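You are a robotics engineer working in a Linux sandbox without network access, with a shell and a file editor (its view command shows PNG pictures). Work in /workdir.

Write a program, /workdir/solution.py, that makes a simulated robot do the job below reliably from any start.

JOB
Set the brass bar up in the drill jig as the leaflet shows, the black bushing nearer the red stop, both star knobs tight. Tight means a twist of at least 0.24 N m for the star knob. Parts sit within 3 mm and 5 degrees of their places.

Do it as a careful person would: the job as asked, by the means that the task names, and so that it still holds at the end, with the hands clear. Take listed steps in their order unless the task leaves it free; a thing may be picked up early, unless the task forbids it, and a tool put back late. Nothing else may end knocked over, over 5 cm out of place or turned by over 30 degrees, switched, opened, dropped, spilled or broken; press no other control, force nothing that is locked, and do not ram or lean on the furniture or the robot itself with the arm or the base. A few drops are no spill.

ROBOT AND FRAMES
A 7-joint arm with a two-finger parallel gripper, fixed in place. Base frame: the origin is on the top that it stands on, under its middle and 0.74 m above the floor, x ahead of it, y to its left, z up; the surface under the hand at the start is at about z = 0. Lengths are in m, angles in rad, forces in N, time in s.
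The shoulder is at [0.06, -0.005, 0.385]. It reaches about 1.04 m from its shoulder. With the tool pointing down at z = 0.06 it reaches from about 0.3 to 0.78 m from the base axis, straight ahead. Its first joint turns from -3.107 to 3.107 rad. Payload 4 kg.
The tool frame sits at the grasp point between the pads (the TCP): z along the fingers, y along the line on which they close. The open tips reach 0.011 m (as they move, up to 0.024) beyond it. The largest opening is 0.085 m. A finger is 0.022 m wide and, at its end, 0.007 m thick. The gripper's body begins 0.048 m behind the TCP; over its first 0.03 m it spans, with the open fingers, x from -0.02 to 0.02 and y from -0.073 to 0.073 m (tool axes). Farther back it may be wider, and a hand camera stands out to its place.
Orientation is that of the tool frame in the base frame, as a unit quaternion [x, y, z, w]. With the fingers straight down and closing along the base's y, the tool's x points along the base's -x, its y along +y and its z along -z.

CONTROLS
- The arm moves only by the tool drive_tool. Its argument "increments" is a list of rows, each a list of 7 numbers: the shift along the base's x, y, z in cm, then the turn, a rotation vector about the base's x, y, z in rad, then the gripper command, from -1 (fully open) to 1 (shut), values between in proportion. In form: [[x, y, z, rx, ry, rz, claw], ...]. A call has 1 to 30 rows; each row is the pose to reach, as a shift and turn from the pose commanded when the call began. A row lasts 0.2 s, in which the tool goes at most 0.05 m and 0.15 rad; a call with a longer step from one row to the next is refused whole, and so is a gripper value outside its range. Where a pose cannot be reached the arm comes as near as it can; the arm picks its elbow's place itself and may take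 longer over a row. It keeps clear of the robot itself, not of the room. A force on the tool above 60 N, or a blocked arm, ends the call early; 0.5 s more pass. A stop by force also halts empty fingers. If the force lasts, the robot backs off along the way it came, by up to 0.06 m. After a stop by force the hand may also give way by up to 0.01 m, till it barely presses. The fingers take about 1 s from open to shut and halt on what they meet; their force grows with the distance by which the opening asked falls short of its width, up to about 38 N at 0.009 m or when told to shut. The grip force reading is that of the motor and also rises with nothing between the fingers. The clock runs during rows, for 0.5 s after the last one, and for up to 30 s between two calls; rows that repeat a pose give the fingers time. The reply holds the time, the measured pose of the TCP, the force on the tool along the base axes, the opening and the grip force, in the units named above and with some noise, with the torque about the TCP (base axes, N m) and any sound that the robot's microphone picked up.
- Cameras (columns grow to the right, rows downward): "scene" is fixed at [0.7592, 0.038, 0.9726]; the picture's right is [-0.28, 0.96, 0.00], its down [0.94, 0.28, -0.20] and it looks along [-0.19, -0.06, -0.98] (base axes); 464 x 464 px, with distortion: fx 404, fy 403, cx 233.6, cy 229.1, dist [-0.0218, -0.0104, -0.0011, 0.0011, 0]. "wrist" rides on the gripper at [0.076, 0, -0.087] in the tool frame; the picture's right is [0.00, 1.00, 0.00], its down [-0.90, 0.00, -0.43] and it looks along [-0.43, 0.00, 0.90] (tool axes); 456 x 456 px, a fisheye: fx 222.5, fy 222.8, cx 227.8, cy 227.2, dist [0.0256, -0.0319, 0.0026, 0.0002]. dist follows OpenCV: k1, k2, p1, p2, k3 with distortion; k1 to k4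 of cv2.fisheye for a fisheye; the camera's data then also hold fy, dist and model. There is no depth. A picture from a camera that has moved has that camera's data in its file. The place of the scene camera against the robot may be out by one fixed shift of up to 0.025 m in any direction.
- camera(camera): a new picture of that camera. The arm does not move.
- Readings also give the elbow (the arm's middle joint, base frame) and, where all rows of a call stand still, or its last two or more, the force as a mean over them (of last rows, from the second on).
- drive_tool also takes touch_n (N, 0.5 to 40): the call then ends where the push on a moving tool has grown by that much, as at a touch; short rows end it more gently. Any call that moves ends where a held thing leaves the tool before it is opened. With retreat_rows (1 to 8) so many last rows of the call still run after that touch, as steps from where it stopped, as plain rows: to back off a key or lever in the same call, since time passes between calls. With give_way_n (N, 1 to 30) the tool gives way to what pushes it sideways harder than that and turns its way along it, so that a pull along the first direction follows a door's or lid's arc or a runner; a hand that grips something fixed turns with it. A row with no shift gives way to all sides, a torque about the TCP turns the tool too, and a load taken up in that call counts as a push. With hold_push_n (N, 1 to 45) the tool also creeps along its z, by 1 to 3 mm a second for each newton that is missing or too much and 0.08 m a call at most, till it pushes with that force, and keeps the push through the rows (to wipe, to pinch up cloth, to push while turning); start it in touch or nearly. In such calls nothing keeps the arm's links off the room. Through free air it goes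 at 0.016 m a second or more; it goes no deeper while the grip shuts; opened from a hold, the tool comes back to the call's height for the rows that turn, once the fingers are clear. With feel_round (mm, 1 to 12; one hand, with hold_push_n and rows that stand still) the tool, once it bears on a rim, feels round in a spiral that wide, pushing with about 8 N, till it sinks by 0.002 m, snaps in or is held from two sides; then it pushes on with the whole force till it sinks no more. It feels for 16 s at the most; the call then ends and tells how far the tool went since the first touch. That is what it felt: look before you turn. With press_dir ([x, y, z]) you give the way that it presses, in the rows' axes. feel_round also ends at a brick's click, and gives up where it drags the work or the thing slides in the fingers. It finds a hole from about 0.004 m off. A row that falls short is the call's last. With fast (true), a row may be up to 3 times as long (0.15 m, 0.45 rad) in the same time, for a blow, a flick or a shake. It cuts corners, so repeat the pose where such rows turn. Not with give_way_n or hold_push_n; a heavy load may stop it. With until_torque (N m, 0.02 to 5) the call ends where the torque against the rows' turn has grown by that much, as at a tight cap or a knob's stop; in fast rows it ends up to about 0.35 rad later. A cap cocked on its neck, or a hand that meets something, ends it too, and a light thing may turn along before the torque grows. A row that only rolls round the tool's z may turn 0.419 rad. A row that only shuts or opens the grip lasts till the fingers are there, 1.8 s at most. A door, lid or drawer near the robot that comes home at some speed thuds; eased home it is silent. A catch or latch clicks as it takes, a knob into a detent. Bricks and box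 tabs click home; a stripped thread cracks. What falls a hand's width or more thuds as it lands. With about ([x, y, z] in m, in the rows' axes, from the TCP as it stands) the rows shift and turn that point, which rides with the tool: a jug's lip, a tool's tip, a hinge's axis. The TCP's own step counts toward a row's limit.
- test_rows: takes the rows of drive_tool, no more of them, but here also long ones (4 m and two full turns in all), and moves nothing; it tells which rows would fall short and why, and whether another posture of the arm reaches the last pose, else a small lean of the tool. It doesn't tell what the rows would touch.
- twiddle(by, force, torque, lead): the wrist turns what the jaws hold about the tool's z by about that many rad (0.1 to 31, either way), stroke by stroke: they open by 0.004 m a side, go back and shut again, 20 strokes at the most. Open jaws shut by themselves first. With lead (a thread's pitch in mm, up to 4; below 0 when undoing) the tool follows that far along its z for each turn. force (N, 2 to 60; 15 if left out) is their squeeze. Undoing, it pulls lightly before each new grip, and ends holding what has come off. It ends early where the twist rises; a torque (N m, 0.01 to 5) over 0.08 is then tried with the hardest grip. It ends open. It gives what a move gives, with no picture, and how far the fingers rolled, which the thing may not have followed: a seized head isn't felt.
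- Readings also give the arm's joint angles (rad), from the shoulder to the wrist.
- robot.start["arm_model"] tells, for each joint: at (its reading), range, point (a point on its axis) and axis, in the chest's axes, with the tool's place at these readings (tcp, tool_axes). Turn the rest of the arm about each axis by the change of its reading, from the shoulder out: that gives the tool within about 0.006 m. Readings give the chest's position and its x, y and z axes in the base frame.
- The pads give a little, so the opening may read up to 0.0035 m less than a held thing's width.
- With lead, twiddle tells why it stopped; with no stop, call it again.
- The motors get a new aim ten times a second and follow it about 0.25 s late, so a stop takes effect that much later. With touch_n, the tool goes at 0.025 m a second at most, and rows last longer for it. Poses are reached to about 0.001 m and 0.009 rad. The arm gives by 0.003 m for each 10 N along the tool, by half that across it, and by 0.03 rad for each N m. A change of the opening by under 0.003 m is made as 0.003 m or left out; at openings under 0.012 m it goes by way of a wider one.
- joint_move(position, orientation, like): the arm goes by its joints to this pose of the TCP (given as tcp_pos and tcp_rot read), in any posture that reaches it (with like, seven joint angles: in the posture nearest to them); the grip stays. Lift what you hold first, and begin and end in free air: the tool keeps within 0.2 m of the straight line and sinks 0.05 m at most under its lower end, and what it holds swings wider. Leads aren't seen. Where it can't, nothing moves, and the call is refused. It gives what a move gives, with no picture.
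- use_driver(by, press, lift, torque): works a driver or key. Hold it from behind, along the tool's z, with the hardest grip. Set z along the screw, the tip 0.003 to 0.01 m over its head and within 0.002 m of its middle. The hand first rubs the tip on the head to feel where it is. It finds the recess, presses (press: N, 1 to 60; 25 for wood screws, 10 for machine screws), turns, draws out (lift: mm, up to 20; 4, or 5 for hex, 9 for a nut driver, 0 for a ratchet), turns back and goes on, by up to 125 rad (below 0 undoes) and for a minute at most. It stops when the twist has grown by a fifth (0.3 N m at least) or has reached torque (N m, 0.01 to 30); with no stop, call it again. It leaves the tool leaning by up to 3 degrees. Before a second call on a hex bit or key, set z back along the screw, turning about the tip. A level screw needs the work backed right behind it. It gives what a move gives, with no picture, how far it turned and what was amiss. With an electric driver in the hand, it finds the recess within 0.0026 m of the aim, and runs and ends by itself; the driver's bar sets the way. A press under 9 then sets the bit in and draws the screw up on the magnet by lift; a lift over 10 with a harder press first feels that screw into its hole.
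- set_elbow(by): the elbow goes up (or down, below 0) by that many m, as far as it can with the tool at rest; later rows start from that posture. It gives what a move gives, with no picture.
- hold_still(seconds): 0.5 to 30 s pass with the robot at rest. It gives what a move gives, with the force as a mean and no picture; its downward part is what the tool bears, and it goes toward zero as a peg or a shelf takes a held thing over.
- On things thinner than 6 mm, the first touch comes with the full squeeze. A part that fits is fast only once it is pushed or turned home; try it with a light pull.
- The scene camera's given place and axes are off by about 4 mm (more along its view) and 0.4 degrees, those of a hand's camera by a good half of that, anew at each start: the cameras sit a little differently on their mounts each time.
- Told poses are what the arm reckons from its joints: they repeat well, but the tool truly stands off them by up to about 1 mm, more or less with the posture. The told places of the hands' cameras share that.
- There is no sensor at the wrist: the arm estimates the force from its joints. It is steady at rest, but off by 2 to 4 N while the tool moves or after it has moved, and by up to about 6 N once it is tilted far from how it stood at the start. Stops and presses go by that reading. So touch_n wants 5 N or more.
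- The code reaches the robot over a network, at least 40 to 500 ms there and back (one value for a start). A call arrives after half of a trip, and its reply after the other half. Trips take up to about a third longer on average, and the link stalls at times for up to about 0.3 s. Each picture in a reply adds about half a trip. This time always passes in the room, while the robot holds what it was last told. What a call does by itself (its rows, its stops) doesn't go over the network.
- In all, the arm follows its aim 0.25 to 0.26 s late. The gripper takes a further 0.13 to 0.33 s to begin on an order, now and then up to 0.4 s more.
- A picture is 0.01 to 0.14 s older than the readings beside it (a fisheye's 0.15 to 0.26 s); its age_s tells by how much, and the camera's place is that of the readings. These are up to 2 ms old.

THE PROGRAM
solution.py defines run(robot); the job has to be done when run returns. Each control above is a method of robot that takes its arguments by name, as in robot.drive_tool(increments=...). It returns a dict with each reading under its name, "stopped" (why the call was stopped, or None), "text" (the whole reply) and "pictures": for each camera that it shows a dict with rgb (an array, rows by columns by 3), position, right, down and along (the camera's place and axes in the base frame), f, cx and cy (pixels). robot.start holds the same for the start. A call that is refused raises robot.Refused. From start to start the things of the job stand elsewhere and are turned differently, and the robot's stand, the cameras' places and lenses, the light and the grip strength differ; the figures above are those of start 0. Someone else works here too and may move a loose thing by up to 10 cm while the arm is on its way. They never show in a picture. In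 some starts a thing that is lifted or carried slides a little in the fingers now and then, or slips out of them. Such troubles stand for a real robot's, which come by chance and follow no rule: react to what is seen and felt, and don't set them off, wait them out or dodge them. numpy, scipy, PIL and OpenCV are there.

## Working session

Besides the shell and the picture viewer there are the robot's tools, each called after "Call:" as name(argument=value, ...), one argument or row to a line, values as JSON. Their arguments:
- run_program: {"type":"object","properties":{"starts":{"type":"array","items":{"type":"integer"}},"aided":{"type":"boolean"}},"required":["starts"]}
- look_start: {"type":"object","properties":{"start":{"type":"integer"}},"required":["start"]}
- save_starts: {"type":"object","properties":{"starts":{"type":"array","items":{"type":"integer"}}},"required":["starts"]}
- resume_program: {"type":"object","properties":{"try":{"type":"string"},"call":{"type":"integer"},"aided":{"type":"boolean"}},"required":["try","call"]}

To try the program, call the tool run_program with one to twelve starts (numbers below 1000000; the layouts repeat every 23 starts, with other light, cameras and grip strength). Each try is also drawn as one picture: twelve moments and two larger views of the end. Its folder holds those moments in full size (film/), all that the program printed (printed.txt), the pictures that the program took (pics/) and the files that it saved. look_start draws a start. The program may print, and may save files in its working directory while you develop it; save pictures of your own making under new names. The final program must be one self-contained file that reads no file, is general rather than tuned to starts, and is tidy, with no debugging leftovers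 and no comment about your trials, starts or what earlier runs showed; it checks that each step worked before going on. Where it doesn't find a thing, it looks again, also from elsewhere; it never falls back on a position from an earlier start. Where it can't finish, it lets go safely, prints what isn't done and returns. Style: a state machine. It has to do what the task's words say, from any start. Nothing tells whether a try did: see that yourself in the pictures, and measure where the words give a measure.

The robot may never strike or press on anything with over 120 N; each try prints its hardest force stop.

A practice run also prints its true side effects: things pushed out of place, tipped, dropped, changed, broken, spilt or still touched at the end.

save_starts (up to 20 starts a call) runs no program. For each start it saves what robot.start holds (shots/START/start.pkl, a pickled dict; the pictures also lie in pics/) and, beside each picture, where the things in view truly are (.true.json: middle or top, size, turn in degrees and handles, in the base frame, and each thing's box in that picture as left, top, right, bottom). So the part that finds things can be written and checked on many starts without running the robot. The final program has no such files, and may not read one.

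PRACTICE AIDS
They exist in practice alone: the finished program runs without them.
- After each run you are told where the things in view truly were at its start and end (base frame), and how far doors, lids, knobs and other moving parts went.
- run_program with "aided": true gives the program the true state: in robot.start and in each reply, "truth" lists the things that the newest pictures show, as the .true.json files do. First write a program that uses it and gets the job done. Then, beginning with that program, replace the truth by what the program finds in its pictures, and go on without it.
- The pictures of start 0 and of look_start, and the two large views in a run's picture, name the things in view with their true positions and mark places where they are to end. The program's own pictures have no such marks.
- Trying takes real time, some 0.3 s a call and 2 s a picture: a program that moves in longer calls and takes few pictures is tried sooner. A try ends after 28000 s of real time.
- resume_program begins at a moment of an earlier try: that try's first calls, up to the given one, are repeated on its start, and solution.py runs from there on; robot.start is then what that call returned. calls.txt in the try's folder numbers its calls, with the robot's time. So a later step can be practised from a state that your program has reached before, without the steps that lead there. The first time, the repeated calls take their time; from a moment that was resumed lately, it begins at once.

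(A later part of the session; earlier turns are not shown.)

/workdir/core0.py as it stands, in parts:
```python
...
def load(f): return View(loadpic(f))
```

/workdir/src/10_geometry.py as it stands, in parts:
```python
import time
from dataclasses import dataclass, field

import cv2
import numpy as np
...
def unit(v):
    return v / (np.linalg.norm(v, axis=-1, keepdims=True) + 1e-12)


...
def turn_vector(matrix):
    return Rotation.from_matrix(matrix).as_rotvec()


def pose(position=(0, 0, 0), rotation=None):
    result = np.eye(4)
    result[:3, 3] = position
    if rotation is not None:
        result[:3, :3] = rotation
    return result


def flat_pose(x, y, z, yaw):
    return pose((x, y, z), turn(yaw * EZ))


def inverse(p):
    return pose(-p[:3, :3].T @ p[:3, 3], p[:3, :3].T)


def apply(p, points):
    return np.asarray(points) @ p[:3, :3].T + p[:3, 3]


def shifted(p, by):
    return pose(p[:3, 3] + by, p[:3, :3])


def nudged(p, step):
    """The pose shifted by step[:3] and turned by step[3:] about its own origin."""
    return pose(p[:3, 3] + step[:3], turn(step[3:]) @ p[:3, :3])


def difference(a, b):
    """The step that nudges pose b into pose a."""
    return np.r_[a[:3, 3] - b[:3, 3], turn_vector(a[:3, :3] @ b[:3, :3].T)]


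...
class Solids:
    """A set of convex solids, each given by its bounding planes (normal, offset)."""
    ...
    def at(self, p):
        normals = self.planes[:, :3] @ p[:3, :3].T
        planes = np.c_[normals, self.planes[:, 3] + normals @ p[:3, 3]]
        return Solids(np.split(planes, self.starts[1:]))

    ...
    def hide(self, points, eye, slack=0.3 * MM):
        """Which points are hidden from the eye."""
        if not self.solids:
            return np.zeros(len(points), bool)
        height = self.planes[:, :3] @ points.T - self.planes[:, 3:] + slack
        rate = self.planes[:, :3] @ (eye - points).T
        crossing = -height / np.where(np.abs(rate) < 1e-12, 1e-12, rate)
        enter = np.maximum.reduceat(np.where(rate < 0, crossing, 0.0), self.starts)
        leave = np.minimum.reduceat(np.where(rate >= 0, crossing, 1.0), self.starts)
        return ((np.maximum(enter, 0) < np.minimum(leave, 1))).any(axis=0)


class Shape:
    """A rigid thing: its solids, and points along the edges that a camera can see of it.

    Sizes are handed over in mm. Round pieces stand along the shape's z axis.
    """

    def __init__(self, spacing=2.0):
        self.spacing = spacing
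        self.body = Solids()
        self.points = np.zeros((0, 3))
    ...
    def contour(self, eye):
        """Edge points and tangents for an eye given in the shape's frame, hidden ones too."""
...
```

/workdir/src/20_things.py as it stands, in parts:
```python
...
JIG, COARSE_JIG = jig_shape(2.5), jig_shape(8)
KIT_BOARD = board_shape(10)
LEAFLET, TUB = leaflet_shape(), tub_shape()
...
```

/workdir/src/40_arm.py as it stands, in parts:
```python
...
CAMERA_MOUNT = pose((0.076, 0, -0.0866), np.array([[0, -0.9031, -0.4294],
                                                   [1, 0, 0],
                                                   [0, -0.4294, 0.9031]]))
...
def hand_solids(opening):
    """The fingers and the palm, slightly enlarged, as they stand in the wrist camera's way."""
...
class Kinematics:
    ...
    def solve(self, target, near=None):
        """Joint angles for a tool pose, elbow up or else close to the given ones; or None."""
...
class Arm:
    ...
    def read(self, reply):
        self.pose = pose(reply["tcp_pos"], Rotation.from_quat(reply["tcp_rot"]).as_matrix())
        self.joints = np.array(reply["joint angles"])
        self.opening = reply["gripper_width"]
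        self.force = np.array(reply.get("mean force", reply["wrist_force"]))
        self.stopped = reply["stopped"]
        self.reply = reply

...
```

```bash
cd /workdir; cat dev_collect.py core0.py meas.py
```

```text
import pickle
def camera_tool(target,dist,az,lean,roll=0.0):
    # camera at azimuth az from target, leaning by lean from vertical; roll about the view axis
    back=np.array([np.cos(az)*np.sin(lean),np.sin(az)*np.sin(lean),np.cos(lean)])
    z=-back; side=np.array([np.cos(az+roll),np.sin(az+roll),0]); x=unit(np.cross(z,side)); y=np.cross(z,x)
    return pose(target+dist*back,np.c_[x,y,z])@inverse(CAMERA_MOUNT)
def run(robot):
    import time as T
    t0=T.time()
    arm=Arm(robot); K=arm.kinematics; log=[]; seen={}
    def note(r):
        for t in r.get('truth',[]):
            if t['name'] in('stop pin','drill jig leaflet','washing tub'): seen[t['name']]=t
            else: seen[(t['name'],tuple(t['centre']))]=t
    note(robot.start)
    pin=seen['stop pin']; yaw=np.radians(pin['yaw']); J=flat_pose(*pin['centre'][:2],0,yaw)@pose((-.395,-.083,0))
    def world():
        S=BENCH+(JIG.body+KIT_BOARD.body+Shape().cylinder(395,83,5,0,62,False).body).at(J)
        for n,sh,off in(('drill jig leaflet',LEAFLET,0),('washing tub',TUB,np.pi/2)):
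            if n in seen: S=S+sh.body.at(flat_pose(*seen[n]['centre'][:2],0,np.radians(seen[n]['yaw'])+off))
            elif off: S=S+TUB.body.at(J@pose((.635,.063,0)))
            else: S=S+Shape().box(-200,500,200,500,0,270,False).body.at(J)
        return S+Shape().box(-300,500,-250,250,0,38,False).body.at(J)
    def look(tag,cands):
        room=Room(K,world(),0.085)
        for tool in cands:
            q=room.posture(tool,0.015)
            if q is None: continue
            way=room.route(arm.joints,q)
            if way is None: print('no route',tag); continue
            for w in way[:-1]: arm.swing(w)
            arm.swing(q,tool)
            if arm.stopped: print('STOPPED',arm.stopped)
            dq=np.abs(arm.joints-q).max()
            r=robot.camera(camera='wrist'); note(r)
            log.append(dict(tag=tag,pic=r['pictures']['wrist'],tool=arm.pose,q=arm.joints,cmd=tool,keys=list(r)))
            print(tag,len(way),'dq %.2f'%dq,np.round(1000*difference(arm.pose,tool),1),arm.reply['time'],round(T.time()-t0)); return True
        print('no view',tag)
    rad=lambda p: np.arctan2(p[1],p[0]-0.06)
    log.append(dict(tag='start',pic=robot.start['pictures']['wrist'],tool=arm.pose,q=arm.joints,scene=robot.start['pictures']['scene']))
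    for x,y in((0.0,0.05),(0.35,0.05)):
        c=apply(J,(x,y,0))
        look('high',[camera_tool(c,0.45,rad(c)+a,l,r) for l,a,r in((0.25,0,0),(0.1,0,0),(0.1,np.pi,np.pi),(0.3,np.pi,np.pi),(0.5,np.pi,np.pi))])
    c=apply(J,(0,0,0.04))
    for a,l,d in((-1.6,0.45,0.2),(-0.5,0.7,0.18),(0.5,0.2,0.24),(1.6,0.45,0.2)):
        look('cal',[camera_tool(c,d,rad(c)+a+da,l) for da in(0,0.3,-0.3,0.6,-0.6,1,-1,1.5,-1.5)])
    for x,y in((-0.17,-0.08),(-0.15,0.09),(0.1,0.12),(0.15,-0.12),(0.38,-0.12),(0.38,0.06)):
        c=apply(J,(x,y,0))
        look('survey',[camera_tool(c,0.28,rad(c)+a,l,r-a) for l in(0.15,0.3,0.5,0.7) for a in(0,np.pi) for r in(0,1,-1)])
    for key,t in list(seen.items()):
        if not any(k in t['name'] for k in('vee','pin','brass','bushing','knob')): continue
        c=np.array(t['centre']); n=0; used=[]
        for n in range(2):
            C=[(l,a) for l in(0.5,0.3,0.7,0.1) for a in(0.8,-0.8,0,1.6,-1.6,2.4,-2.4,3.1)]
            room=Room(K,world(),0.085); ok=[]
            for l,a in C:
                for r in(0,-a,0.8,-0.8):
                    tool=camera_tool(c,0.17,rad(c)+a,l,r); d=unit((tool@CAMERA_MOUNT)[:3,3]-c)
                    if all(angle_between(d,u)>0.6 for u in used) and room.posture(tool,0.015) is not None: ok.append((tool,d)); break
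                if ok: break
            if ok and look(('close',t['name'],t['centre']),[ok[0][0]]): used.append(ok[0][1])
            else: print('NO CLOSE',t['name'])
    pickle.dump(dict(log=log,truth=list(seen.values()),J=J,start={k:v for k,v in robot.start.items() if k!='pictures'}),open('data.pkl','wb'))
import numpy as np, cv2, json
from scipy.spatial.transform import Rotation as Rot
class View:
    def __init__(s,pic):
        s.rgb=np.asarray(pic['rgb']); s.p=np.array(pic['position'],float)
        M=np.c_[pic['right'],pic['down'],pic['along']]; u,_,vt=np.linalg.svd(M); s.R=u@vt
        s.f=np.array([pic['f'],pic.get('fy',pic['f'])]); s.c=np.array([pic['cx'],pic['cy']]); s.k=np.array(pic['dist'],float); s.fish=pic['model']=='fisheye'
    def proj(s,X):
        q=(np.asarray(X)-s.p)@s.R; k=s.k
        if s.fish:
            r=np.hypot(q[...,0],q[...,1])+1e-12; t=np.arctan2(r,q[...,2]); t2=t*t
            return q[...,:2]*(t*(1+t2*(k[0]+t2*(k[1]+t2*(k[2]+t2*k[3]))))/r)[...,None]*s.f+s.c
        x=q[...,0]/q[...,2]; y=q[...,1]/q[...,2]; r2=x*x+y*y; d=1+r2*(k[0]+r2*(k[1]+r2*k[4]))
        return np.stack([x*d+2*k[2]*x*y+k[3]*(r2+2*x*x),y*d+k[2]*(r2+2*y*y)+2*k[3]*x*y],-1)*s.f+s.c
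    def ray(s,uv):
        uv=np.asarray(uv,float).reshape(-1,1,2); K=np.array([[s.f[0],0,s.c[0]],[0,s.f[1],s.c[1]],[0,0,1]])
        n=(cv2.fisheye.undistortPoints(uv,K,s.k[:4]) if s.fish else cv2.undistortPoints(uv,K,s.k)).reshape(-1,2)
        d=np.c_[n,np.ones(len(n))]@s.R.T; return d/np.linalg.norm(d,axis=1,keepdims=True)
    def onz(s,uv,z):
        d=s.ray(uv); return s.p+d*((z-s.p[2])/d[:,2])[:,None]
    def plane(s,o,ex,ey,xs,ys):
        X=o+xs[None,:,None]*np.array(ex)+ys[:,None,None]*np.array(ey)
        uv=s.proj(X).astype(np.float32); return cv2.remap(s.rgb,uv[...,0],uv[...,1],cv2.INTER_CUBIC)
def loadpic(f):
    d=json.load(open(f[:-4]+'.json')); d['rgb']=cv2.imread(f)[:,:,::-1].copy(); return d
def load(f): return View(loadpic(f))
exec(open('/workdir/src/10_geometry.py').read())
from core0 import load,View,loadpic
def prep(v):
    v.img=cv2.GaussianBlur(v.rgb.astype(np.float32),(0,0),0.6); return v
def terms(v,X,T,reach,sig):
    uv=v.proj(X); d=unit(v.proj(X+1e-4*T)-uv); n=np.c_[-d[:,1],d[:,0]]
    off=np.arange(-reach-1,reach+1.01,0.5)
    prof=0
    for a in(-1,0,1):
        s=(uv[:,None]+a*d[:,None]+off[None,:,None]*n[:,None]).astype(np.float32)
        prof=prof+cv2.remap(v.img,s[...,0],s[...,1],cv2.INTER_CUBIC)/3
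    g=np.linalg.norm(prof[:,2:]-prof[:,:-2],axis=2); o=off[2:-2]
    l,c,r=g[:,:-2],g[:,1:-1],g[:,2:]
    pk=(c>=l)&(c>r)&(c>5)
    pos=o+0.25*(l-r)/np.minimum(l-2*c+r,-1e-6)
    sc=pk*np.sqrt(c)*np.exp(-0.5*(o/sig)**2)
    k=sc.argmax(1);i=np.arange(len(X))
    res=pos[i,k]; w=np.where(sc[i,k]>0,np.minimum(c[i,k]/25,1),0); res=np.where(w>0,res,0)
    G=np.stack([((v.proj(X+1e-5*e)-uv)*n).sum(1)/1e-5 for e in np.eye(3)],1)
    return res,w,G
def fingers(w=85):
    s=Shape()
    for sg in(-1,1):
        a,b=sorted((sg*(w/2-1),sg*(w/2+15)))
        s.box(-12,12,a,b,-30,12,False)
        a,b=sorted((sg*(w/2-5),sg*(w/2+35)))
        s.box(-21,21,a,b,-100,-25,False)
    return s.body
CAMR=np.c_[[0,1,0],[-0.9031,0,-0.4294],[-0.4294,0,0.9031]]; CAM=pose([0.076,0,-0.087],CAMR)
def measure(build,par,free,P,views,cal=None,fitcal=False,fixpose=(),show=None,pervw=0.0003,extra=None):
    par=dict(par); cal=np.zeros(6) if cal is None else cal.copy(); V=[prep(load(f)) for f in views]; C0=[pose(v.p,v.R) for v in V]
    dv=np.zeros((len(V),3)); nf=len(free); N=12+nf+3*len(V)
    for it,(reach,sig) in enumerate([(6,4)]*3+[(4,2)]*3+[(2,1)]*10):
        S=build(**par); Sp=[build(**{**par,k:par[k]+1e-4}) for k in free]
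        H=np.zeros((N,N));b=np.zeros(N);allr=[];dbg=[]
        for j,(v,c0) in enumerate(zip(V,C0)):
            c=shifted(c0@pose(cal[:3],turn(cal[3:])),dv[j]); v.p=c[:3,3];v.R=c[:3,:3]
            eye=apply(inverse(P),v.p); p,t=S.contour(eye); X=apply(P,p);T=t@P[:3,:3].T
            uv=v.proj(X)
            ok=~S.body.hide(p,eye)&~fingers().at(c0@inverse(CAM)).hide(X,v.p)&(np.linalg.norm(uv-228,axis=1)<200)
            if extra is not None: ok&=~extra.hide(X,v.p)
            r,w,G=terms(v,X[ok],T[ok],reach,sig); w=w/(1+(r/(0.5*sig))**2)**2
            J=np.zeros((len(r),N)); J[:,:3]=G;J[:,3:6]=np.cross(X[ok]-P[:3,3],G)
            J[:,6:9]=-G@v.R;J[:,9:12]=-np.cross(X[ok]-v.p,G)@v.R
            for i,s in enumerate(Sp): J[:,12+i]=(((s.contour(eye)[0]-p)[ok]@P[:3,:3].T)*G).sum(1)/1e-4
            J[:,12+nf+3*j:15+nf+3*j]=-G
            H+=J.T@(J*w[:,None])/0.5**2;b+=J.T@(w*r)/0.5**2;allr.append(r[w>0.05]);dbg.append(uv[ok])
        pr=np.r_[[1/0.02]*3,[1/0.5]*3,[1/0.003 if fitcal else 1e7]*3,[1/0.005 if fitcal else 1e7]*3,[1/1.5]*nf,[1/pervw]*(3*len(V))]**2
        for i in fixpose: pr[i]=1e14
        cur=np.r_[np.zeros(6),cal*fitcal,np.zeros(nf),dv.ravel()]
        x=np.linalg.solve(H+np.diag(pr),b-pr*cur)
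        P=nudged(P,x[:6]);cal+=x[6:12];dv+=x[12+nf:].reshape(-1,3)
        for i,k in enumerate(free): par[k]+=x[12+i]
    sd=np.sqrt(np.diag(np.linalg.inv(H+np.diag(pr))))
    print('pos',np.round(P[:3,3]*1000,2),'rot',np.round(np.degrees(turn_vector(P[:3,:3])),2),'cal',np.round(cal*1000,2),'rms',np.round([np.median(np.abs(r)) for r in allr],2))
    print({k:(round(float(par[k]),2),round(float(sd[12+i]),2)) for i,k in enumerate(free)}); print('dv',np.round(dv*1000,2).tolist())
    if show:
        ims=[]
        for v,uv in zip(V,dbg):
            lo=uv.min(0);hi=uv.max(0);m=(lo+hi)/2;h=(hi-lo).max()/2+6;k=300/h
            M=np.array([[k,0,300-k*m[0]],[0,k,300-k*m[1]]]);im=cv2.warpAffine(v.rgb[:,:,::-1],M,(600,600),flags=cv2.INTER_CUBIC);im=(255*(im/255.)**0.6).astype(np.uint8)
            for u in uv@M[:,:2].T+M[:,2]: cv2.circle(im,(int(round(u[0])),int(round(u[1]))),1,(0,255,0),-1)
            ims.append(im)
        while len(ims)%3: ims.append(ims[0]*0)
        cv2.imwrite(show,np.vstack([np.hstack(ims[i:i+3]) for i in range(0,len(ims),3)]))
    return P,cal,par
```

```bash
cd /workdir; cat mont.py crop.py; ls runs runs/008_start4 runs/008_start4/pics | head -80; python -c "
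import pickle,json
d=pickle.load(open('runs/008_start4/data.pkl','rb'))
for t in d['truth']: print(json.dumps(t))
print(d['log'][1]['pic'].keys())
"
```

```text
import sys,cv2,numpy as np
out=sys.argv[1];cols=int(sys.argv[2]);sc=float(sys.argv[3]);fs=sys.argv[4:]
ims=[]
for f in fs:
    im=cv2.imread(f); im=cv2.resize(im,(int(456*sc),int(456*sc)),interpolation=cv2.INTER_CUBIC)
    cv2.putText(im,f.split('/')[-1][:-4],(3,14),0,0.5,(0,255,255),1); ims.append(im)
while len(ims)%cols: ims.append(ims[0]*0)
cv2.imwrite(out,np.vstack([np.hstack(ims[i:i+cols]) for i in range(0,len(ims),cols)]))
import sys,cv2,numpy as np
# crop.py out cols half scale files
out=sys.argv[1];cols=int(sys.argv[2]);h=int(sys.argv[3]);sc=float(sys.argv[4]);fs=sys.argv[5:]
ims=[]
for f in fs:
    cy=228
    if '@' in f: f,cy=f.split('@'); cy=int(cy)
    im=cv2.imread(f)[cy-h:cy+h,228-h:228+h]; im=cv2.resize(im,None,fx=sc,fy=sc,interpolation=cv2.INTER_CUBIC)
    im=(255*(im/255.)**0.7).astype(np.uint8)
    cv2.putText(im,f.split('/')[-1][:-4],(3,14),0,0.5,(0,255,255),1); ims.append(im)
while len(ims)%cols: ims.append(ims[0]*0)
cv2.imwrite(out,np.vstack([np.hstack(ims[i:i+cols]) for i in range(0,len(ims),cols)]))
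runs:
002_start1
004_start10
005_start10
006_start0
007_start10
008_start4
008_start5

runs/008_start4:
calls.txt
data.pkl
film
film.png
pics
printed.txt
solution.py

runs/008_start4/pics:
000_scene.json
000_scene.png
000_wrist.json
000_wrist.png
003_wrist.json
003_wrist.png
005_wrist.json
005_wrist.png
008_wrist.json
008_wrist.png
010_wrist.json
010_wrist.png
014_wrist.json
014_wrist.png
017_wrist.json
017_wrist.png
019_wrist.json
019_wrist.png
022_wrist.json
022_wrist.png
025_wrist.json
025_wrist.png
028_wrist.json
028_wrist.png
031_wrist.json
031_wrist.png
033_wrist.json
033_wrist.png
039_wrist.json
039_wrist.png
043_wrist.json
043_wrist.png
049_wrist.json
049_wrist.png
052_wrist.json
052_wrist.png
056_wrist.json
056_wrist.png
059_wrist.json
059_wrist.png
061_wrist.json
061_wrist.png
064_wrist.json
064_wrist.png
068_wrist.json
068_wrist.png
072_wrist.json
072_wrist.png
074_wrist.json
074_wrist.png
078_wrist.json
078_wrist.png
083_wrist.json
083_wrist.png
087_wrist.json
087_wrist.png
092_wrist.json
092_wrist.png
094_wrist.json
094_wrist.png
{"name": "vee block", "centre": [0.207, 0.222, 0.015], "size": [0.024, 0.044, 0.03], "yaw": 6.0, "tilt": 0, "foot_top_z": [0.0, 0.03]}
{"name": "vee block", "centre": [0.135, 0.067, 0.019], "size": [0.024, 0.044, 0.03], "yaw": 39.0, "tilt": 11, "foot_top_z": [0.0, 0.038]}
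{"name": "stop pin", "centre": [0.647, -0.237, 0.034], "size": [0.01, 0.01, 0.056], "yaw": -45.0, "tilt": 0, "foot_top_z": [0.006, 0.062]}
{"name": "brass bar", "centre": [0.413, 0.097, 0.016], "size": [0.12, 0.02, 0.02], "yaw": 137.0, "tilt": 0, "foot_top_z": [0.006, 0.026]}
{"name": "bushing plate", "centre": [0.364, -0.237, 0.009], "size": [0.058, 0.104, 0.01], "yaw": 162.0, "tilt": 4, "foot_top_z": [0.0, 0.018]}
{"name": "black drill bushing", "centre": [0.549, -0.355, 0.017], "size": [0.02, 0.02, 0.022], "yaw": 13.0, "tilt": 0, "foot_top_z": [0.006, 0.028]}
{"name": "gold drill bushing", "centre": [0.538, -0.424, 0.011], "size": [0.02, 0.02, 0.022], "yaw": -151.0, "tilt": 0, "foot_top_z": [0.0, 0.022]}
{"name": "star knob", "centre": [0.65, -0.333, 0.016], "size": [0.032, 0.032, 0.026], "yaw": -137.0, "tilt": 90, "foot_top_z": [-0.004, 0.036]}
{"name": "star knob", "centre": [0.532, -0.175, 0.019], "size": [0.032, 0.032, 0.026], "yaw": 83.0, "tilt": 0, "foot_top_z": [0.006, 0.032]}
{"name": "jig kit board", "centre": [0.431, -0.078, 0.011], "size": [0.6, 0.25, 0.022], "yaw": -45.0, "tilt": 0, "foot_top_z": [0.0, 0.022]}
{"name": "drill jig leaflet", "centre": [0.556, 0.175, 0.133], "size": [0.42, 0.193, 0.265], "yaw": -43.0, "tilt": 0, "foot_top_z": [0.0, 0.265]}
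{"name": "jig base", "centre": [0.309, -0.016, 0.045], "size": [0.176, 0.11, 0.078], "yaw": -45.0, "tilt": 0, "foot_top_z": [0.006, 0.084]}
{"name": "beige work shorts", "centre": [0.812, -0.408, 0.037], "corners": [[0.847, -0.54, 0.015], [0.921, -0.356, 0.005], [0.797, -0.296, 0.038], [0.68, -0.457, 0.03]], "top_z": 0.122, "own_corners": [[0.785, -0.366, 0.005], [0.706, -0.453, 0.005], [0.772, -0.539, 0.007], [0.897, -0.452, 0.007]], "lies_open": 0.18, "neck": [0.772, -0.476, 0.005]}
{"name": "washing tub", "centre": [0.803, -0.421, 0.05], "size": [0.3, 0.27, 0.1], "yaw": -135.0, "tilt": 0, "foot_top_z": [0.0, 0.1]}
{"name": "mower starter handle", "centre": [0.804, 0.23, 0.029], "handles": [[0.804, 0.23, 0.029]], "moves": "slides", "axis": [-0.81, 0.37, 0.45], "now": -0.0, "shut_open": [0.0, 0.45]}
{"name": "star knob", "centre": [0.528, -0.161, 0.019], "size": [0.032, 0.032, 0.026], "yaw": 83.0, "tilt": 1, "foot_top_z": [0.006, 0.033]}
{"name": "star knob", "centre": [0.514, -0.115, 0.019], "size": [0.032, 0.032, 0.026], "yaw": 65.0, "tilt": 0, "foot_top_z": [0.006, 0.032]}
dict_keys(['position', 'right', 'down', 'along', 'f', 'cx', 'cy', 'fy', 'dist', 'model', 'age_s', 'rgb'])
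```

View /workdir/start0/pics/000_scene.png

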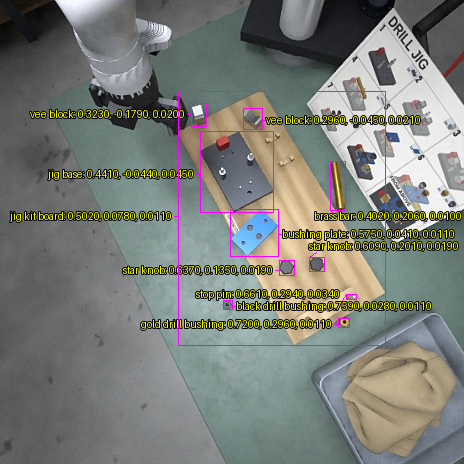

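```bash
cd /workdir; python mont.py v/a.png 5 0.85 $(ls runs/008_start4/pics/*wrist.png | sed -n '2,3p;5p;8,13p;14,24p'); python mont.py v/b.png 6 0.7 $(for s in $(seq 0 22); do ls shots/$s/pics/*scene.png; done)
```

```text
(no output)
```

View /workdir/v/a.png

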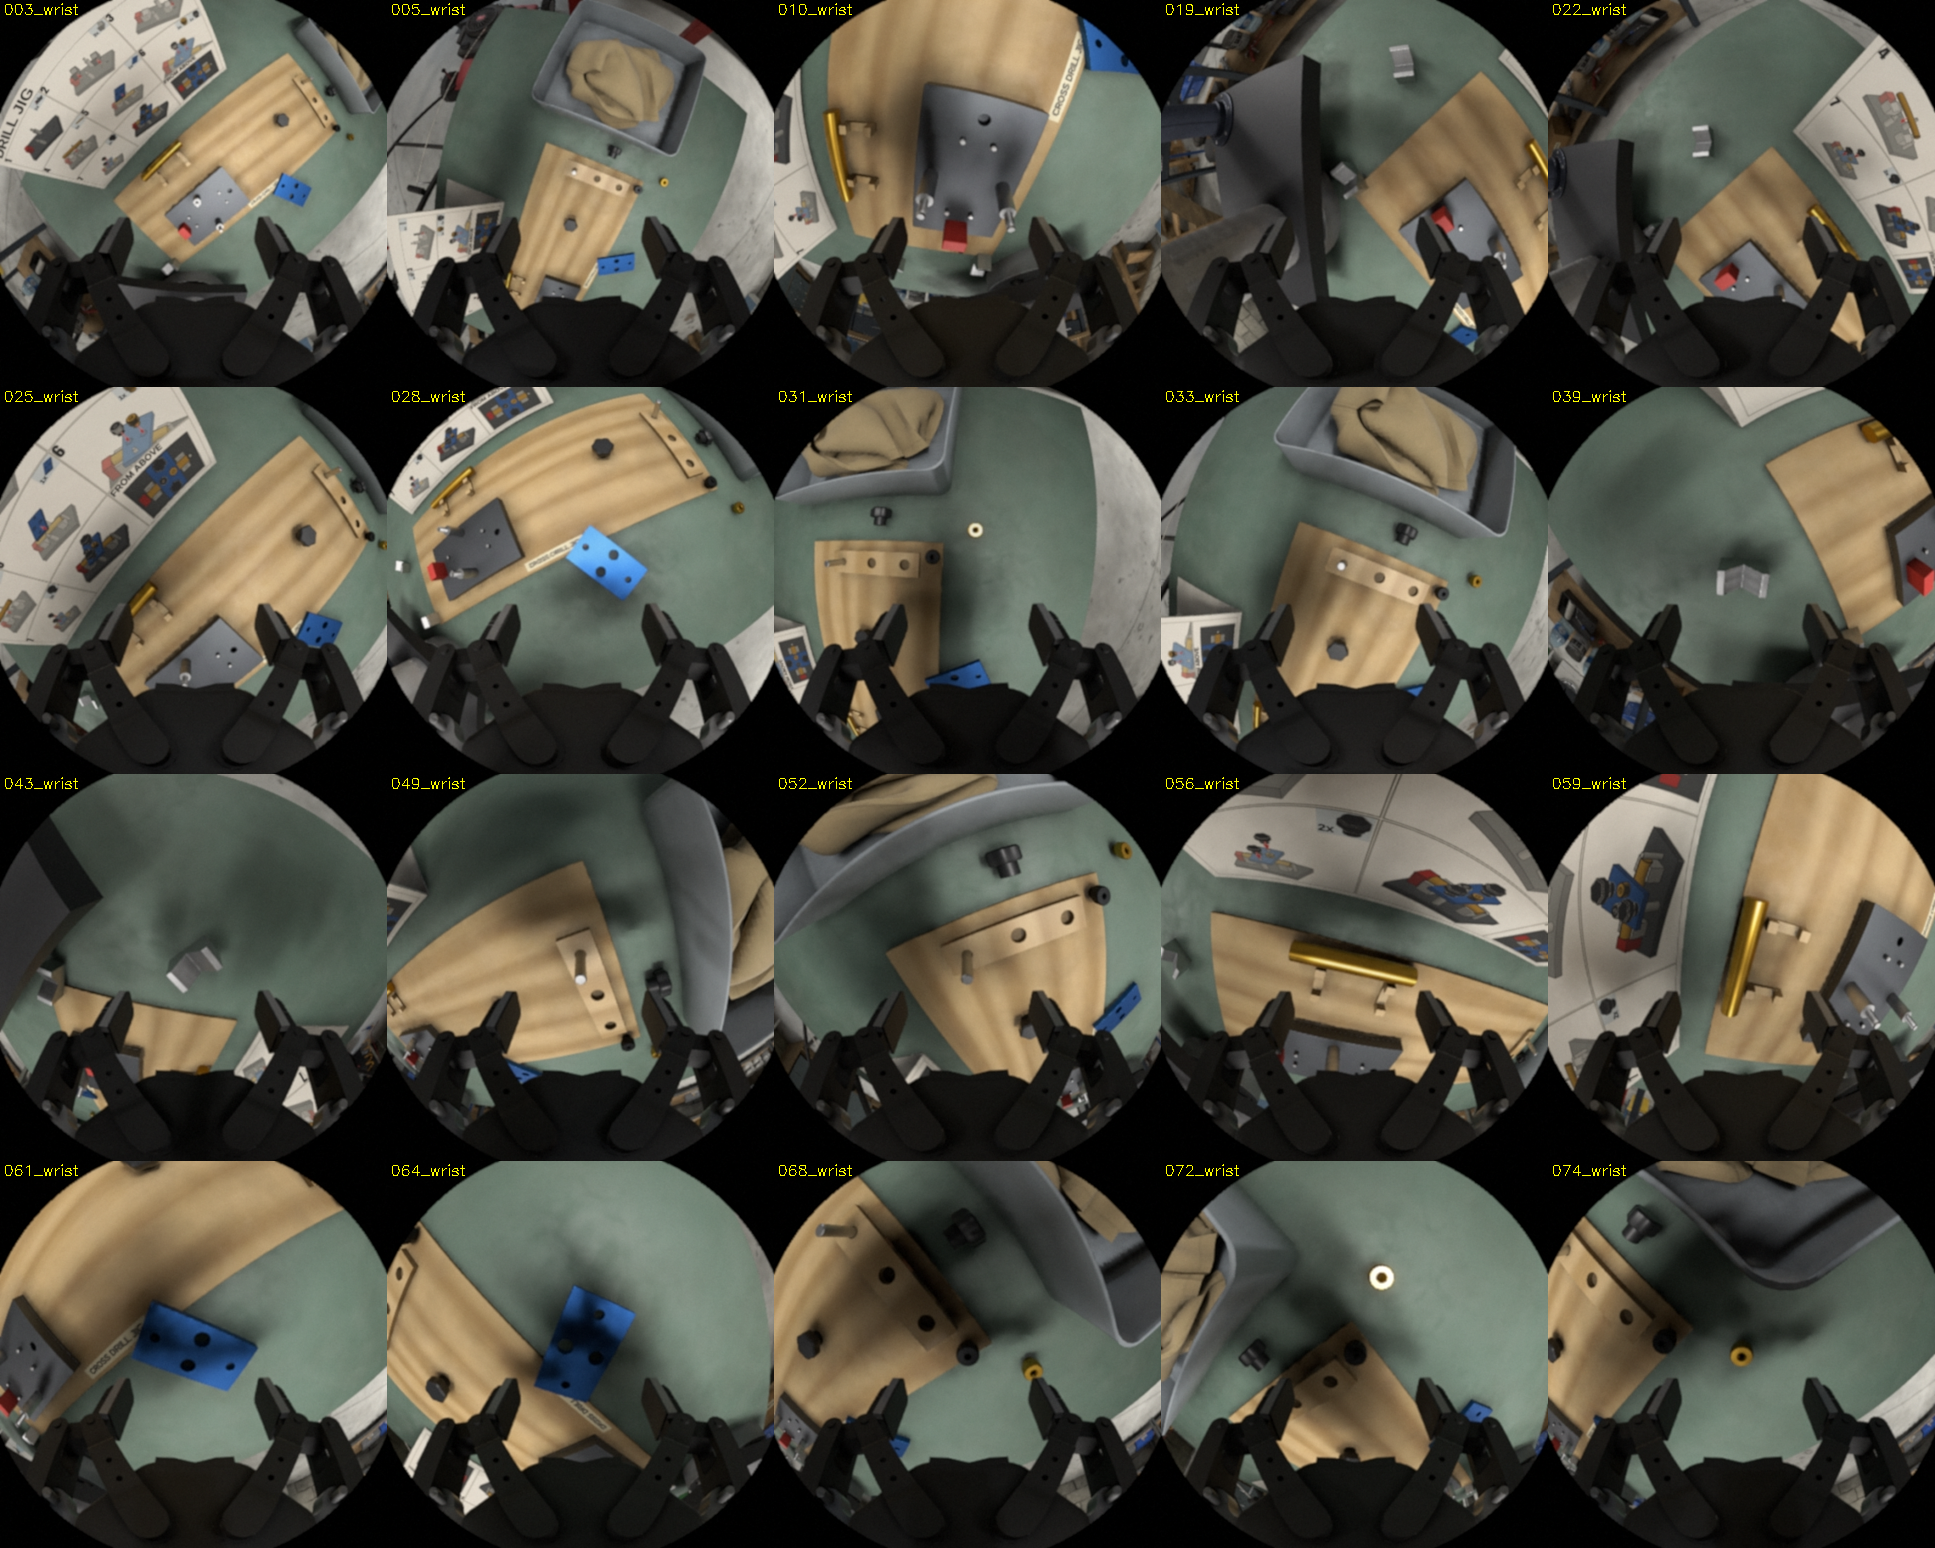

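View /workdir/v/b.png

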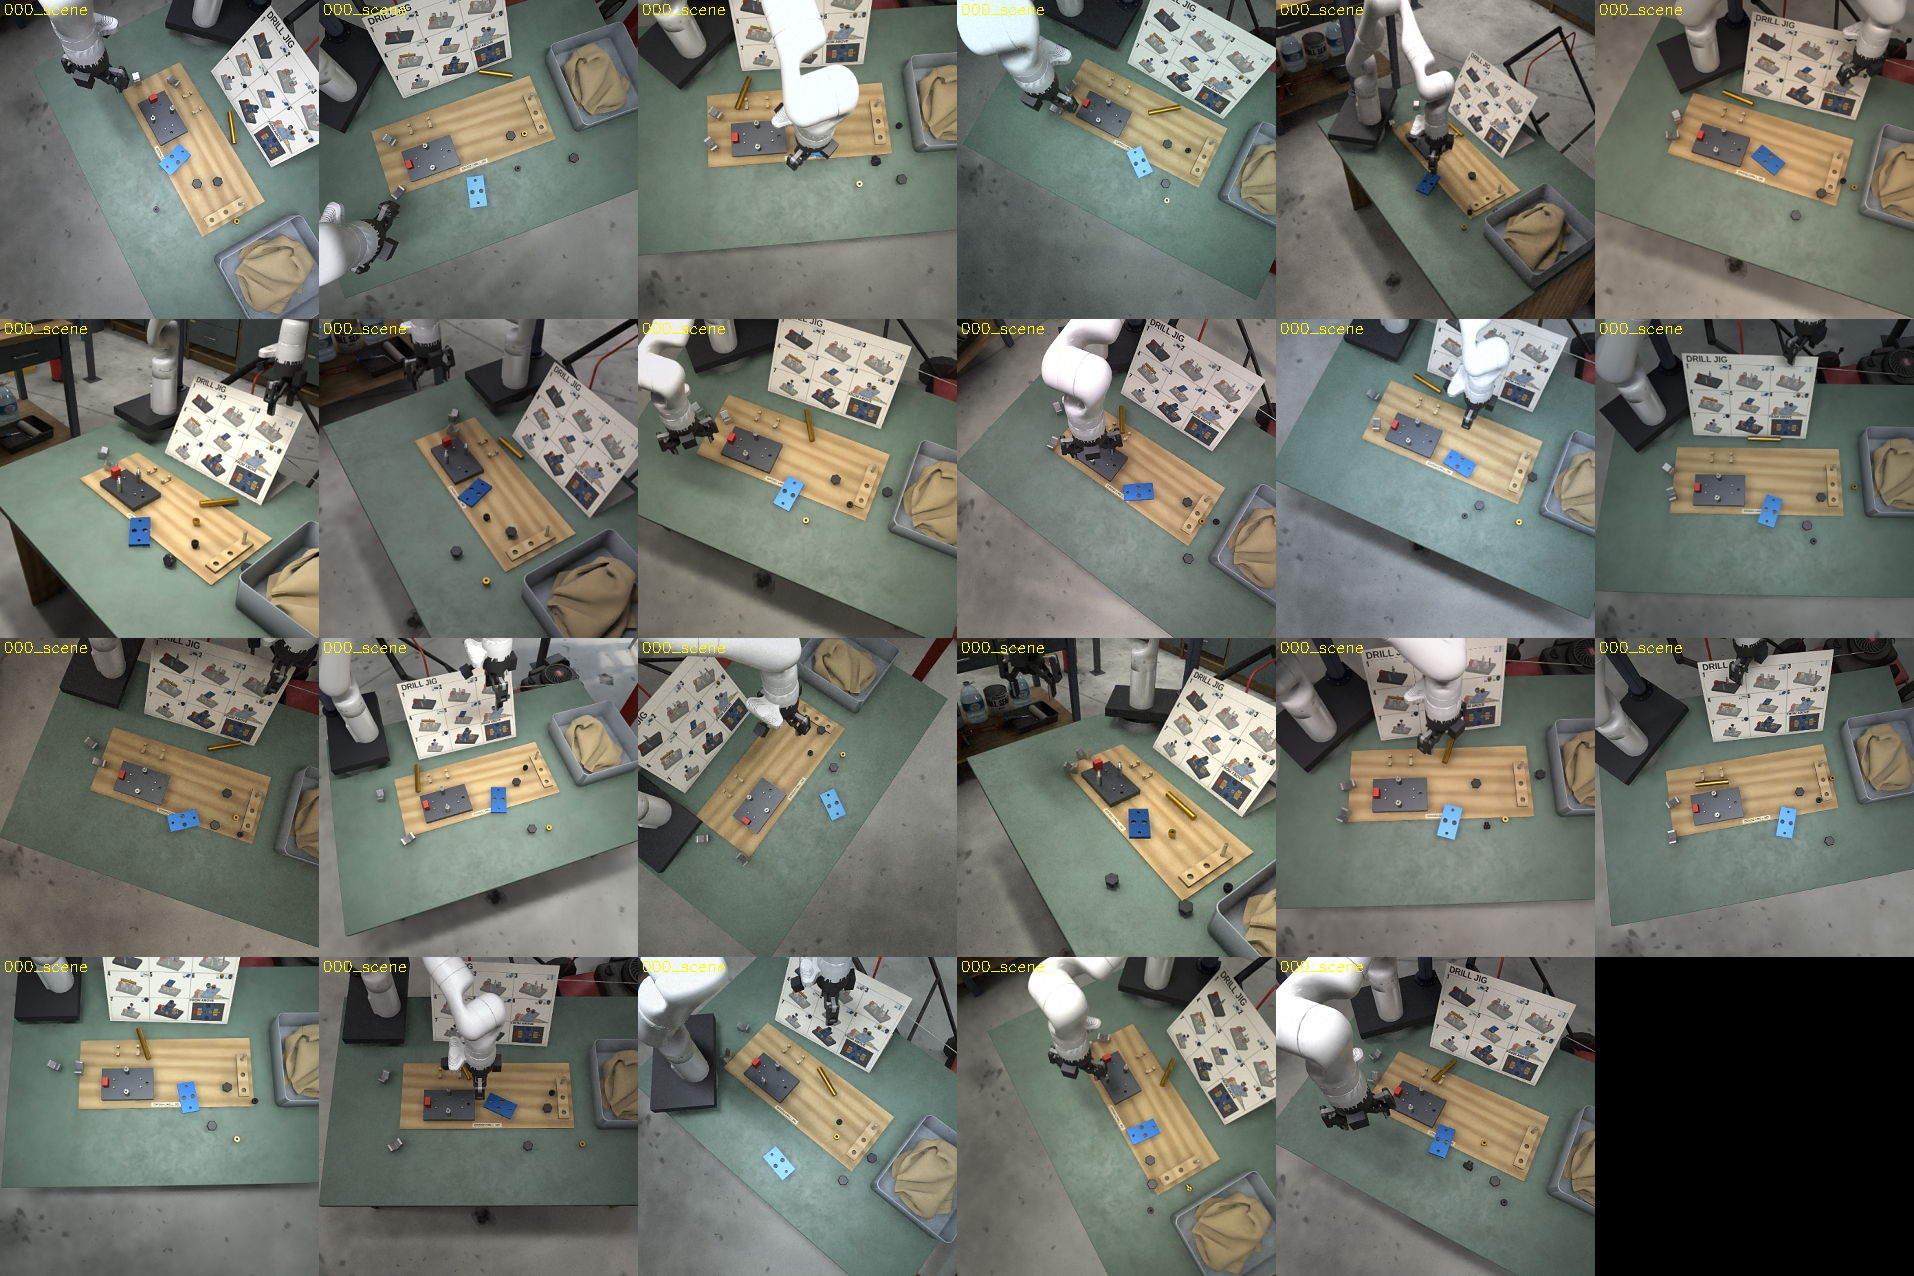

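```bash
cd /workdir; cat > src/30_vision.py <<'EOF'


# ---------------------------------------------------------------- pictures

EDGE_BINS = 12


class View:
    """One picture of the wrist camera, with its lens and the place that it was taken from."""

    FIELD = 0.93        # rad from the lens's axis, within which the picture is trusted

    def __init__(self, picture, correction, hand):
        axes = np.c_[picture["right"], picture["down"], picture["along"]]
        self.told = pose(picture["position"], Rotation.from_matrix(axes).as_matrix())
        self.pose = self.told @ correction
        self.hand = hand
        self.focal = np.array([picture["f"], picture["fy"]])
        self.centre = np.array([picture["cx"], picture["cy"]])
        self.lens = np.array(picture["dist"][:4], float)
        self.image = cv2.GaussianBlur(np.asarray(picture["rgb"], np.float32), (0, 0), 0.6)

    @property
    def eye(self):
        return self.pose[:3, 3]

    def project(self, points):
        local = (points - self.eye) @ self.pose[:3, :3]
        off_axis = np.hypot(local[..., 0], local[..., 1]) + 1e-12
        angle = np.arctan2(off_axis, local[..., 2])
        bent = angle * np.polyval([*self.lens[::-1], 1], np.minimum(angle, 1.2) ** 2)
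        return local[..., :2] * (bent / off_axis)[..., None] * self.focal + self.centre

    def rays(self, pixels):
        flat = (pixels - self.centre) / self.focal
        bent = np.linalg.norm(flat, axis=-1, keepdims=True) + 1e-12
        angle = np.minimum(bent, 1.2)
        for _ in range(3):
            angle = np.minimum(bent / np.polyval([*self.lens[::-1], 1], angle ** 2), 1.2)
        local = np.concatenate([flat / bent * np.sin(angle), np.cos(angle)], axis=-1)
        return local @ self.pose[:3, :3].T

    def slopes(self, points):
        """How each point's pixel moves with its place: points by 2 by 3."""
        pixels = self.project(points)
        return np.stack([self.project(points + 1e-5 * e) - pixels for e in np.eye(3)], -1) / 1e-5

    def sees(self, points, others=NO_SOLIDS):
        inside = unit(points - self.eye) @ self.pose[:3, 2] > np.cos(self.FIELD)
        return inside & ~self.hand.hide(points, self.eye) & ~others.hide(points, self.eye)

    def outline(self, shape, place, others=NO_SOLIDS):
        """The edge points of a shape at that place that this picture shows, with tangents."""
        eye = apply(inverse(place), self.eye)
        points, tangents = shape.contour(eye)
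        facing = ~shape.body.hide(points, eye)
        points, tangents = apply(place, points[facing]), tangents[facing] @ place[:3, :3].T
        seen = self.sees(points, others)
        return points[seen], tangents[seen]

    def nearest_edges(self, points, tangents, spread):
        """For each point, the offset in pixels of the likeliest edge across its tangent, how
        clear that edge is, and how the offset changes with the point's place."""
        pixels, slopes = self.project(points), self.slopes(points)
        along = np.einsum("nij,nj->ni", slopes, tangents)
        stretch = np.linalg.norm(along, axis=1) / np.linalg.norm(slopes, axis=(1, 2)) * 1.41
        along = unit(along)
        across = along[:, ::-1] * (-1, 1)
        offsets = np.arange(-2 * spread - 1.5, 2 * spread + 1.6, 0.5)
        line = pixels[:, None] + offsets[:, None] * across[:, None]
        profile = sum(cv2.remap(self.image, (line + side * along[:, None]).astype(np.float32),
                                None, cv2.INTER_CUBIC) for side in (-1, 0, 1)) / 3
        rise = np.linalg.norm(profile[:, 2:] - profile[:, :-2], axis=2)
        before, peak, after = rise[:, :-2], rise[:, 1:-1], rise[:, 2:]
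        bend = np.minimum(before - 2 * peak + after, -1e-6)
        offset = offsets[2:-2] + np.clip(0.25 * (before - after) / bend, -0.5, 0.5)
        contrast = peak / (profile[:, 2:-2].mean(axis=2) + 25)
        clarity = np.clip((contrast - 0.04) / 0.2, 0, 1) * (peak >= before) * (peak > after)
        merit = clarity * contrast ** 0.25 * np.exp(-0.5 * (offset / spread) ** 2)
        best = (np.arange(len(points)), merit.argmax(axis=1))
        return offset[best], clarity[best] * stretch, np.einsum("ni,nij->nj", across, slopes)

    @cached_property
    def edge_maps(self):
        """For each direction, how clearly an edge of that direction passes near each pixel."""
        dx, dy = (cv2.Sobel(self.image, -1, *order, scale=0.125) for order in ((1, 0), (0, 1)))
        level = self.image.mean(axis=2) + 25
        xx, xy, yy = ((a * b).sum(axis=2) / level ** 2 for a, b in ((dx, dx), (dx, dy), (dy, dy)))
        contrast = np.sqrt(xx + yy)
        crest = contrast / (cv2.dilate(contrast, np.ones((3, 3))) + 1e-6)
        clarity = np.clip((contrast - 0.03) / 0.12, 0, 1) * crest ** 2
        direction = 0.5 * np.arctan2(2 * xy, xx - yy) + np.pi / 2
        maps = [clarity * np.cos(direction - i * np.pi / EDGE_BINS) ** 12 for i in range(EDGE_BINS)]
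        cross = cv2.getStructuringElement(cv2.MORPH_CROSS, (3, 3))
        return np.stack([cv2.dilate(255 * m, cross) for m in maps]).astype(np.uint8)

    def edge_support(self, points, tangents, shifts):
        """For each shift of the points, the sum of the edge clarity under them."""
        pixels, slopes = self.project(points), self.slopes(points)
        along = np.einsum("nij,nj->ni", slopes, tangents)
        bins = np.rint(np.arctan2(along[:, 1], along[:, 0]) * EDGE_BINS / np.pi).astype(int)
        moved = (pixels[:, :, None] + slopes @ shifts.T + 0.5).astype(int)
        moved = np.clip(moved, 0, min(self.image.shape[:2]) - 1)
        found = self.edge_maps[bins[:, None] % EDGE_BINS, moved[:, 1], moved[:, 0]]
        return found.sum(axis=0) / 255


def firmness(spreads, axes=np.eye(3)):
    """The information matrix of six spreads: shifts along the axes and turns about them."""
    frame = np.kron(np.eye(2), axes)
    return frame @ np.diag(1 / np.square(spreads)) @ frame.T


FREE = firmness([0.02] * 3 + [0.5] * 3)
LEVEL = firmness([0.02, 0.02, 0.002, 0.002, 0.002, 0.5])
WIDE_FIT, CLOSE_FIT = (4, 3, 2, 2, 1.5, 1, 1, 1), (2, 1.5, 1, 1, 1)


def edge_equations(view, shape, place, others, spread):
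    """Weighted offsets of a shape's edges in a view, their slopes, and the points."""
    points, tangents = view.outline(shape, place, others)
    if not len(points):
        return np.zeros(0), np.zeros(0), np.zeros((0, 3)), points
    offsets, clarity, slopes = view.nearest_edges(points, tangents, spread)
    weights = clarity / (1 + (offsets / (0.7 * spread)) ** 2) ** 2 / spread ** 2
    return offsets, weights, slopes, points


def fit(shape, start, views, others=NO_SOLIDS, prior=FREE, spreads=CLOSE_FIT, anchor=None):
    """The place of a shape that suits the views best, and the share of its edges found there."""
    place, anchor = start, start if anchor is None else anchor
    for spread in spreads:
        matrix, pull, found = prior.copy(), prior @ difference(anchor, place), []
        for view in views:
            offsets, weights, slopes, points = edge_equations(view, shape, place, others, spread)
            rows = np.c_[slopes, np.cross(points - place[:3, 3], slopes)]
            matrix += rows.T @ (rows * weights[:, None])
            pull += rows.T @ (weights * offsets)
            found.extend(weights)
        place = nudged(place, np.linalg.solve(matrix, pull))
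    return place, sum(found) / (len(found) + 10)


def calibrate(shape, place, views):
    """The camera's true seat on its mount, from views of one shape from several sides."""
    prior = np.diag(1 / np.square([0.02] * 3 + [0.1] * 3 + [0.002] * 3 + [0.005] * 3
                                  + [0.0003] * 3 * len(views)))
    state = np.zeros(len(prior))        # the shape's place, the mount, each view's own shift
    for spread in (5, 4, *WIDE_FIT, 1, 1):
        matrix, pull = prior.copy(), -prior @ state
        for i, view in enumerate(views):
            own = slice(12 + 3 * i, 15 + 3 * i)
            view.pose = shifted(view.told @ nudged(np.eye(4), state[6:12]), state[own])
            offsets, weights, slopes, points = edge_equations(
                view, shape, nudged(place, state[:6]), NO_SOLIDS, spread)
            rows = np.zeros((len(points), len(state)))
            rows[:, :6] = np.c_[slopes, np.cross(points - place[:3, 3], slopes)]
            rows[:, 6:9] = -slopes @ view.pose[:3, :3]
            rows[:, 9:12] = -np.cross(points - view.eye, slopes) @ view.pose[:3, :3]
            rows[:, own] = -slopes
            matrix += rows.T @ (rows * weights[:, None])
            pull += rows.T @ (weights * offsets)
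        state += np.linalg.solve(matrix, pull)
    return nudged(np.eye(4), state[6:12]), nudged(place, state[:6])


def grid(reach, step, heights=(0,)):
    """Shifts on a level disc, at each of the heights."""
    ticks = np.arange(-int(reach / step), int(reach / step) + 1) * step
    shifts = np.stack(np.meshgrid(ticks, ticks, heights), axis=-1).reshape(-1, 3)
    return shifts[np.hypot(shifts[:, 0], shifts[:, 1]) <= reach + 1e-9]


def search(shape, places, shifts, views, others=NO_SOLIDS):
    """Each place at its best shift, with the share of edges found there, the best first."""
    results = []
    for place in places:
        support, count = np.zeros(len(shifts)), 10
        for view in views:
            points, tangents = view.outline(shape, place, others)
            every = slice(None, None, len(points) // 150 + 1)
            support += view.edge_support(points[every], tangents[every], shifts)
            count += len(points[every])
        results.append((shifted(place, shifts[support.argmax()]), support.max() / count))
    return sorted(results, key=lambda result: -result[1])
EOF
python - <<'EOF'
import re
s=open('/workdir/src/10_geometry.py').read()
s=s.replace("from dataclasses import dataclass, field\n","from dataclasses import dataclass, field\nfrom functools import cached_property\n")
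s=s.replace('''class Shape:
    """A rigid''','''NO_SOLIDS = Solids()


class Shape:
    """A rigid''')
s=s.replace("        if not self.solids:\n            return np.zeros(len(points), bool)","        if not self.solids or not len(points):\n            return np.zeros(len(points), bool)")
open('/workdir/src/10_geometry.py','w').write(s)
EOF
cat > dv.py <<'EOF'
import glob,pickle,sys,os,json
for f in sorted(glob.glob('/workdir/src/[0-9]*.py')): exec(compile(open(f).read(),f,'exec'))
np.set_printoptions(precision=2,suppress=True,linewidth=170)
def mkview(e,corr=np.eye(4)): return View(e['pic'],corr,hand_solids(e.get('opening',0.085)).at(e['tool']))
def draw(v,items,zoom=True,size=400,half=None,label='',gamma=0.65):
    pts=[v.project(v.outline(s,p,o)[0]) for s,p,o in items]; allp=np.vstack(pts) if pts else np.zeros((0,2))
    if zoom and len(allp):
        lo,hi=allp.min(0),allp.max(0); m=(lo+hi)/2; h=half or (hi-lo).max()/2+8
    else: m=np.array([228,228.]); h=228
    k=size/2/h; M=np.array([[k,0,size/2-k*m[0]],[0,k,size/2-k*m[1]]])
    im=cv2.warpAffine(np.clip(v.image[:,:,::-1],0,255).astype(np.float32),M,(size,size),flags=cv2.INTER_CUBIC); im=(255*(np.clip(im,0,255)/255.)**gamma).astype(np.uint8)
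    cols=[(0,255,0),(255,0,255),(0,255,255),(255,255,0),(0,0,255)]
    for i,p in enumerate(pts):
        for u in p@M[:,:2].T+M[:,2]:
            x,y=int(round(u[0])),int(round(u[1]))
            if 0<=x<size-1 and 0<=y<size-1: im[y:y+2,x:x+2]=cols[i%5]
    cv2.putText(im,label,(3,14),0,0.45,(0,255,255),1); return im
def sheet(ims,cols,out):
    ims=list(ims)
    while len(ims)%cols: ims.append(ims[0]*0)
    cv2.imwrite(out,np.vstack([np.hstack(ims[i:i+cols]) for i in range(0,len(ims),cols)]))
def fmt(p): return '%s %s'%(np.round(p[:3,3]*1000,1),np.round(np.degrees(turn_vector(p[:3,:3])),1))
EOF
cat > t2.py <<'EOF'
from dv import *
ims=[]
for S in (4,5):
    d=pickle.load(open(f'runs/008_start{S}/data.pkl','rb')); L=d['log']
    m=np.array([difference(inverse(e['tool'])@mkview(e).told,CAMERA_MOUNT) for e in L]); print('told mount',m.mean(0)*1000,m.std(0)*1000)
    V=[mkview(e) for e in L if e['tag']=='cal']
    t=time.time(); corr,J=calibrate(JIG,d['J'],V); print(fmt(corr),'| J',fmt(inverse(d['J'])@J),time.time()-t)
    for e in L:
        v=mkview(e,corr); n=len(v.outline(JIG,J)[0])
        if n>300:
            p,s=fit(JIG,J,[v],spreads=WIDE_FIT); print(str(e['tag'])[:20],n,fmt(inverse(J)@p),round(s,2))
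    tr={t['name']:t for t in d['truth']}
    lf=flat_pose(*tr['drill jig leaflet']['centre'][:2],0,np.radians(tr['drill jig leaflet']['yaw']))
    tb=flat_pose(*tr['washing tub']['centre'][:2],0,np.radians(tr['washing tub']['yaw']+90))
    for e in L[1:3]+L[9:10]:
        v=mkview(e,corr); ims.append(draw(v,[(JIG,J,NO_SOLIDS),(KIT_BOARD,J,NO_SOLIDS),(LEAFLET,lf,NO_SOLIDS),(TUB,tb,NO_SOLIDS)],False,640))
sheet(ims,3,'v/a.png')
EOF
python t2.py
```

```text
told mount [-0.58 -0.31  0.1  -0.48 -0.66  0.96] [0.66 0.62 0.18 1.   1.06 0.69]
[-0.1  1.3 -2.6] [-0.3  0.1  0. ] | J [-0.8  0.3 -1.2] [0.2 0.  0. ] 0.3587493896484375
high 579 [-0.1  0.2  0.4] [ 0.5 -0.   0. ] 0.35
cal 549 [0.4 0.1 0.3] [-0.1 -0.1 -0.1] 0.35
cal 546 [-0.3 -0.1 -0.1] [-0.   0.1 -0.1] 0.48
cal 514 [ 0.  -0.1  0.4] [-0.3  0.   0. ] 0.29
cal 565 [ 0.   0.1 -0.1] [ 0.4 -0.2  0.2] 0.42
survey 622 [-1.6  0.6 -2.7] [-0.4  0.2  0.1] 0.47
told mount [-0.67 -0.   -0.11 -0.39 -1.66 -0.46] [0.42 0.45 0.26 1.18 1.15 0.95]
[ 0.5 -0.7 -5.4] [-0.2 -0.  -0. ] | J [-0.8  0.6 -1.6] [-0.2  0.2  0. ] 0.6822290420532227
high 515 [-0.1 -0.4  0.6] [-0.2 -0.2  0.2] 0.3
cal 506 [ 0.1 -0.2  0.2] [-0.   0.   0.1] 0.42
cal 560 [-0.2  0.4 -0.3] [-0.   0.1  0.1] 0.44
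cal 490 [ 0.4 -0.4  0.6] [ 0.   0.  -0.1] 0.33
cal 483 [-0.2  0.4  0.2] [ 0.3  0.  -0.2] 0.36
survey 638 [ 1.7  0.8 -2. ] [0.1 0.1 0. ] 0.51
survey 563 [ 1.2  0.6 -1.1] [0.2 0.2 0.2] 0.49
('close', 'vee block 324 [ 0.3 -0.2 -1. ] [-0.1  0.3 -0. ] 0.51
```

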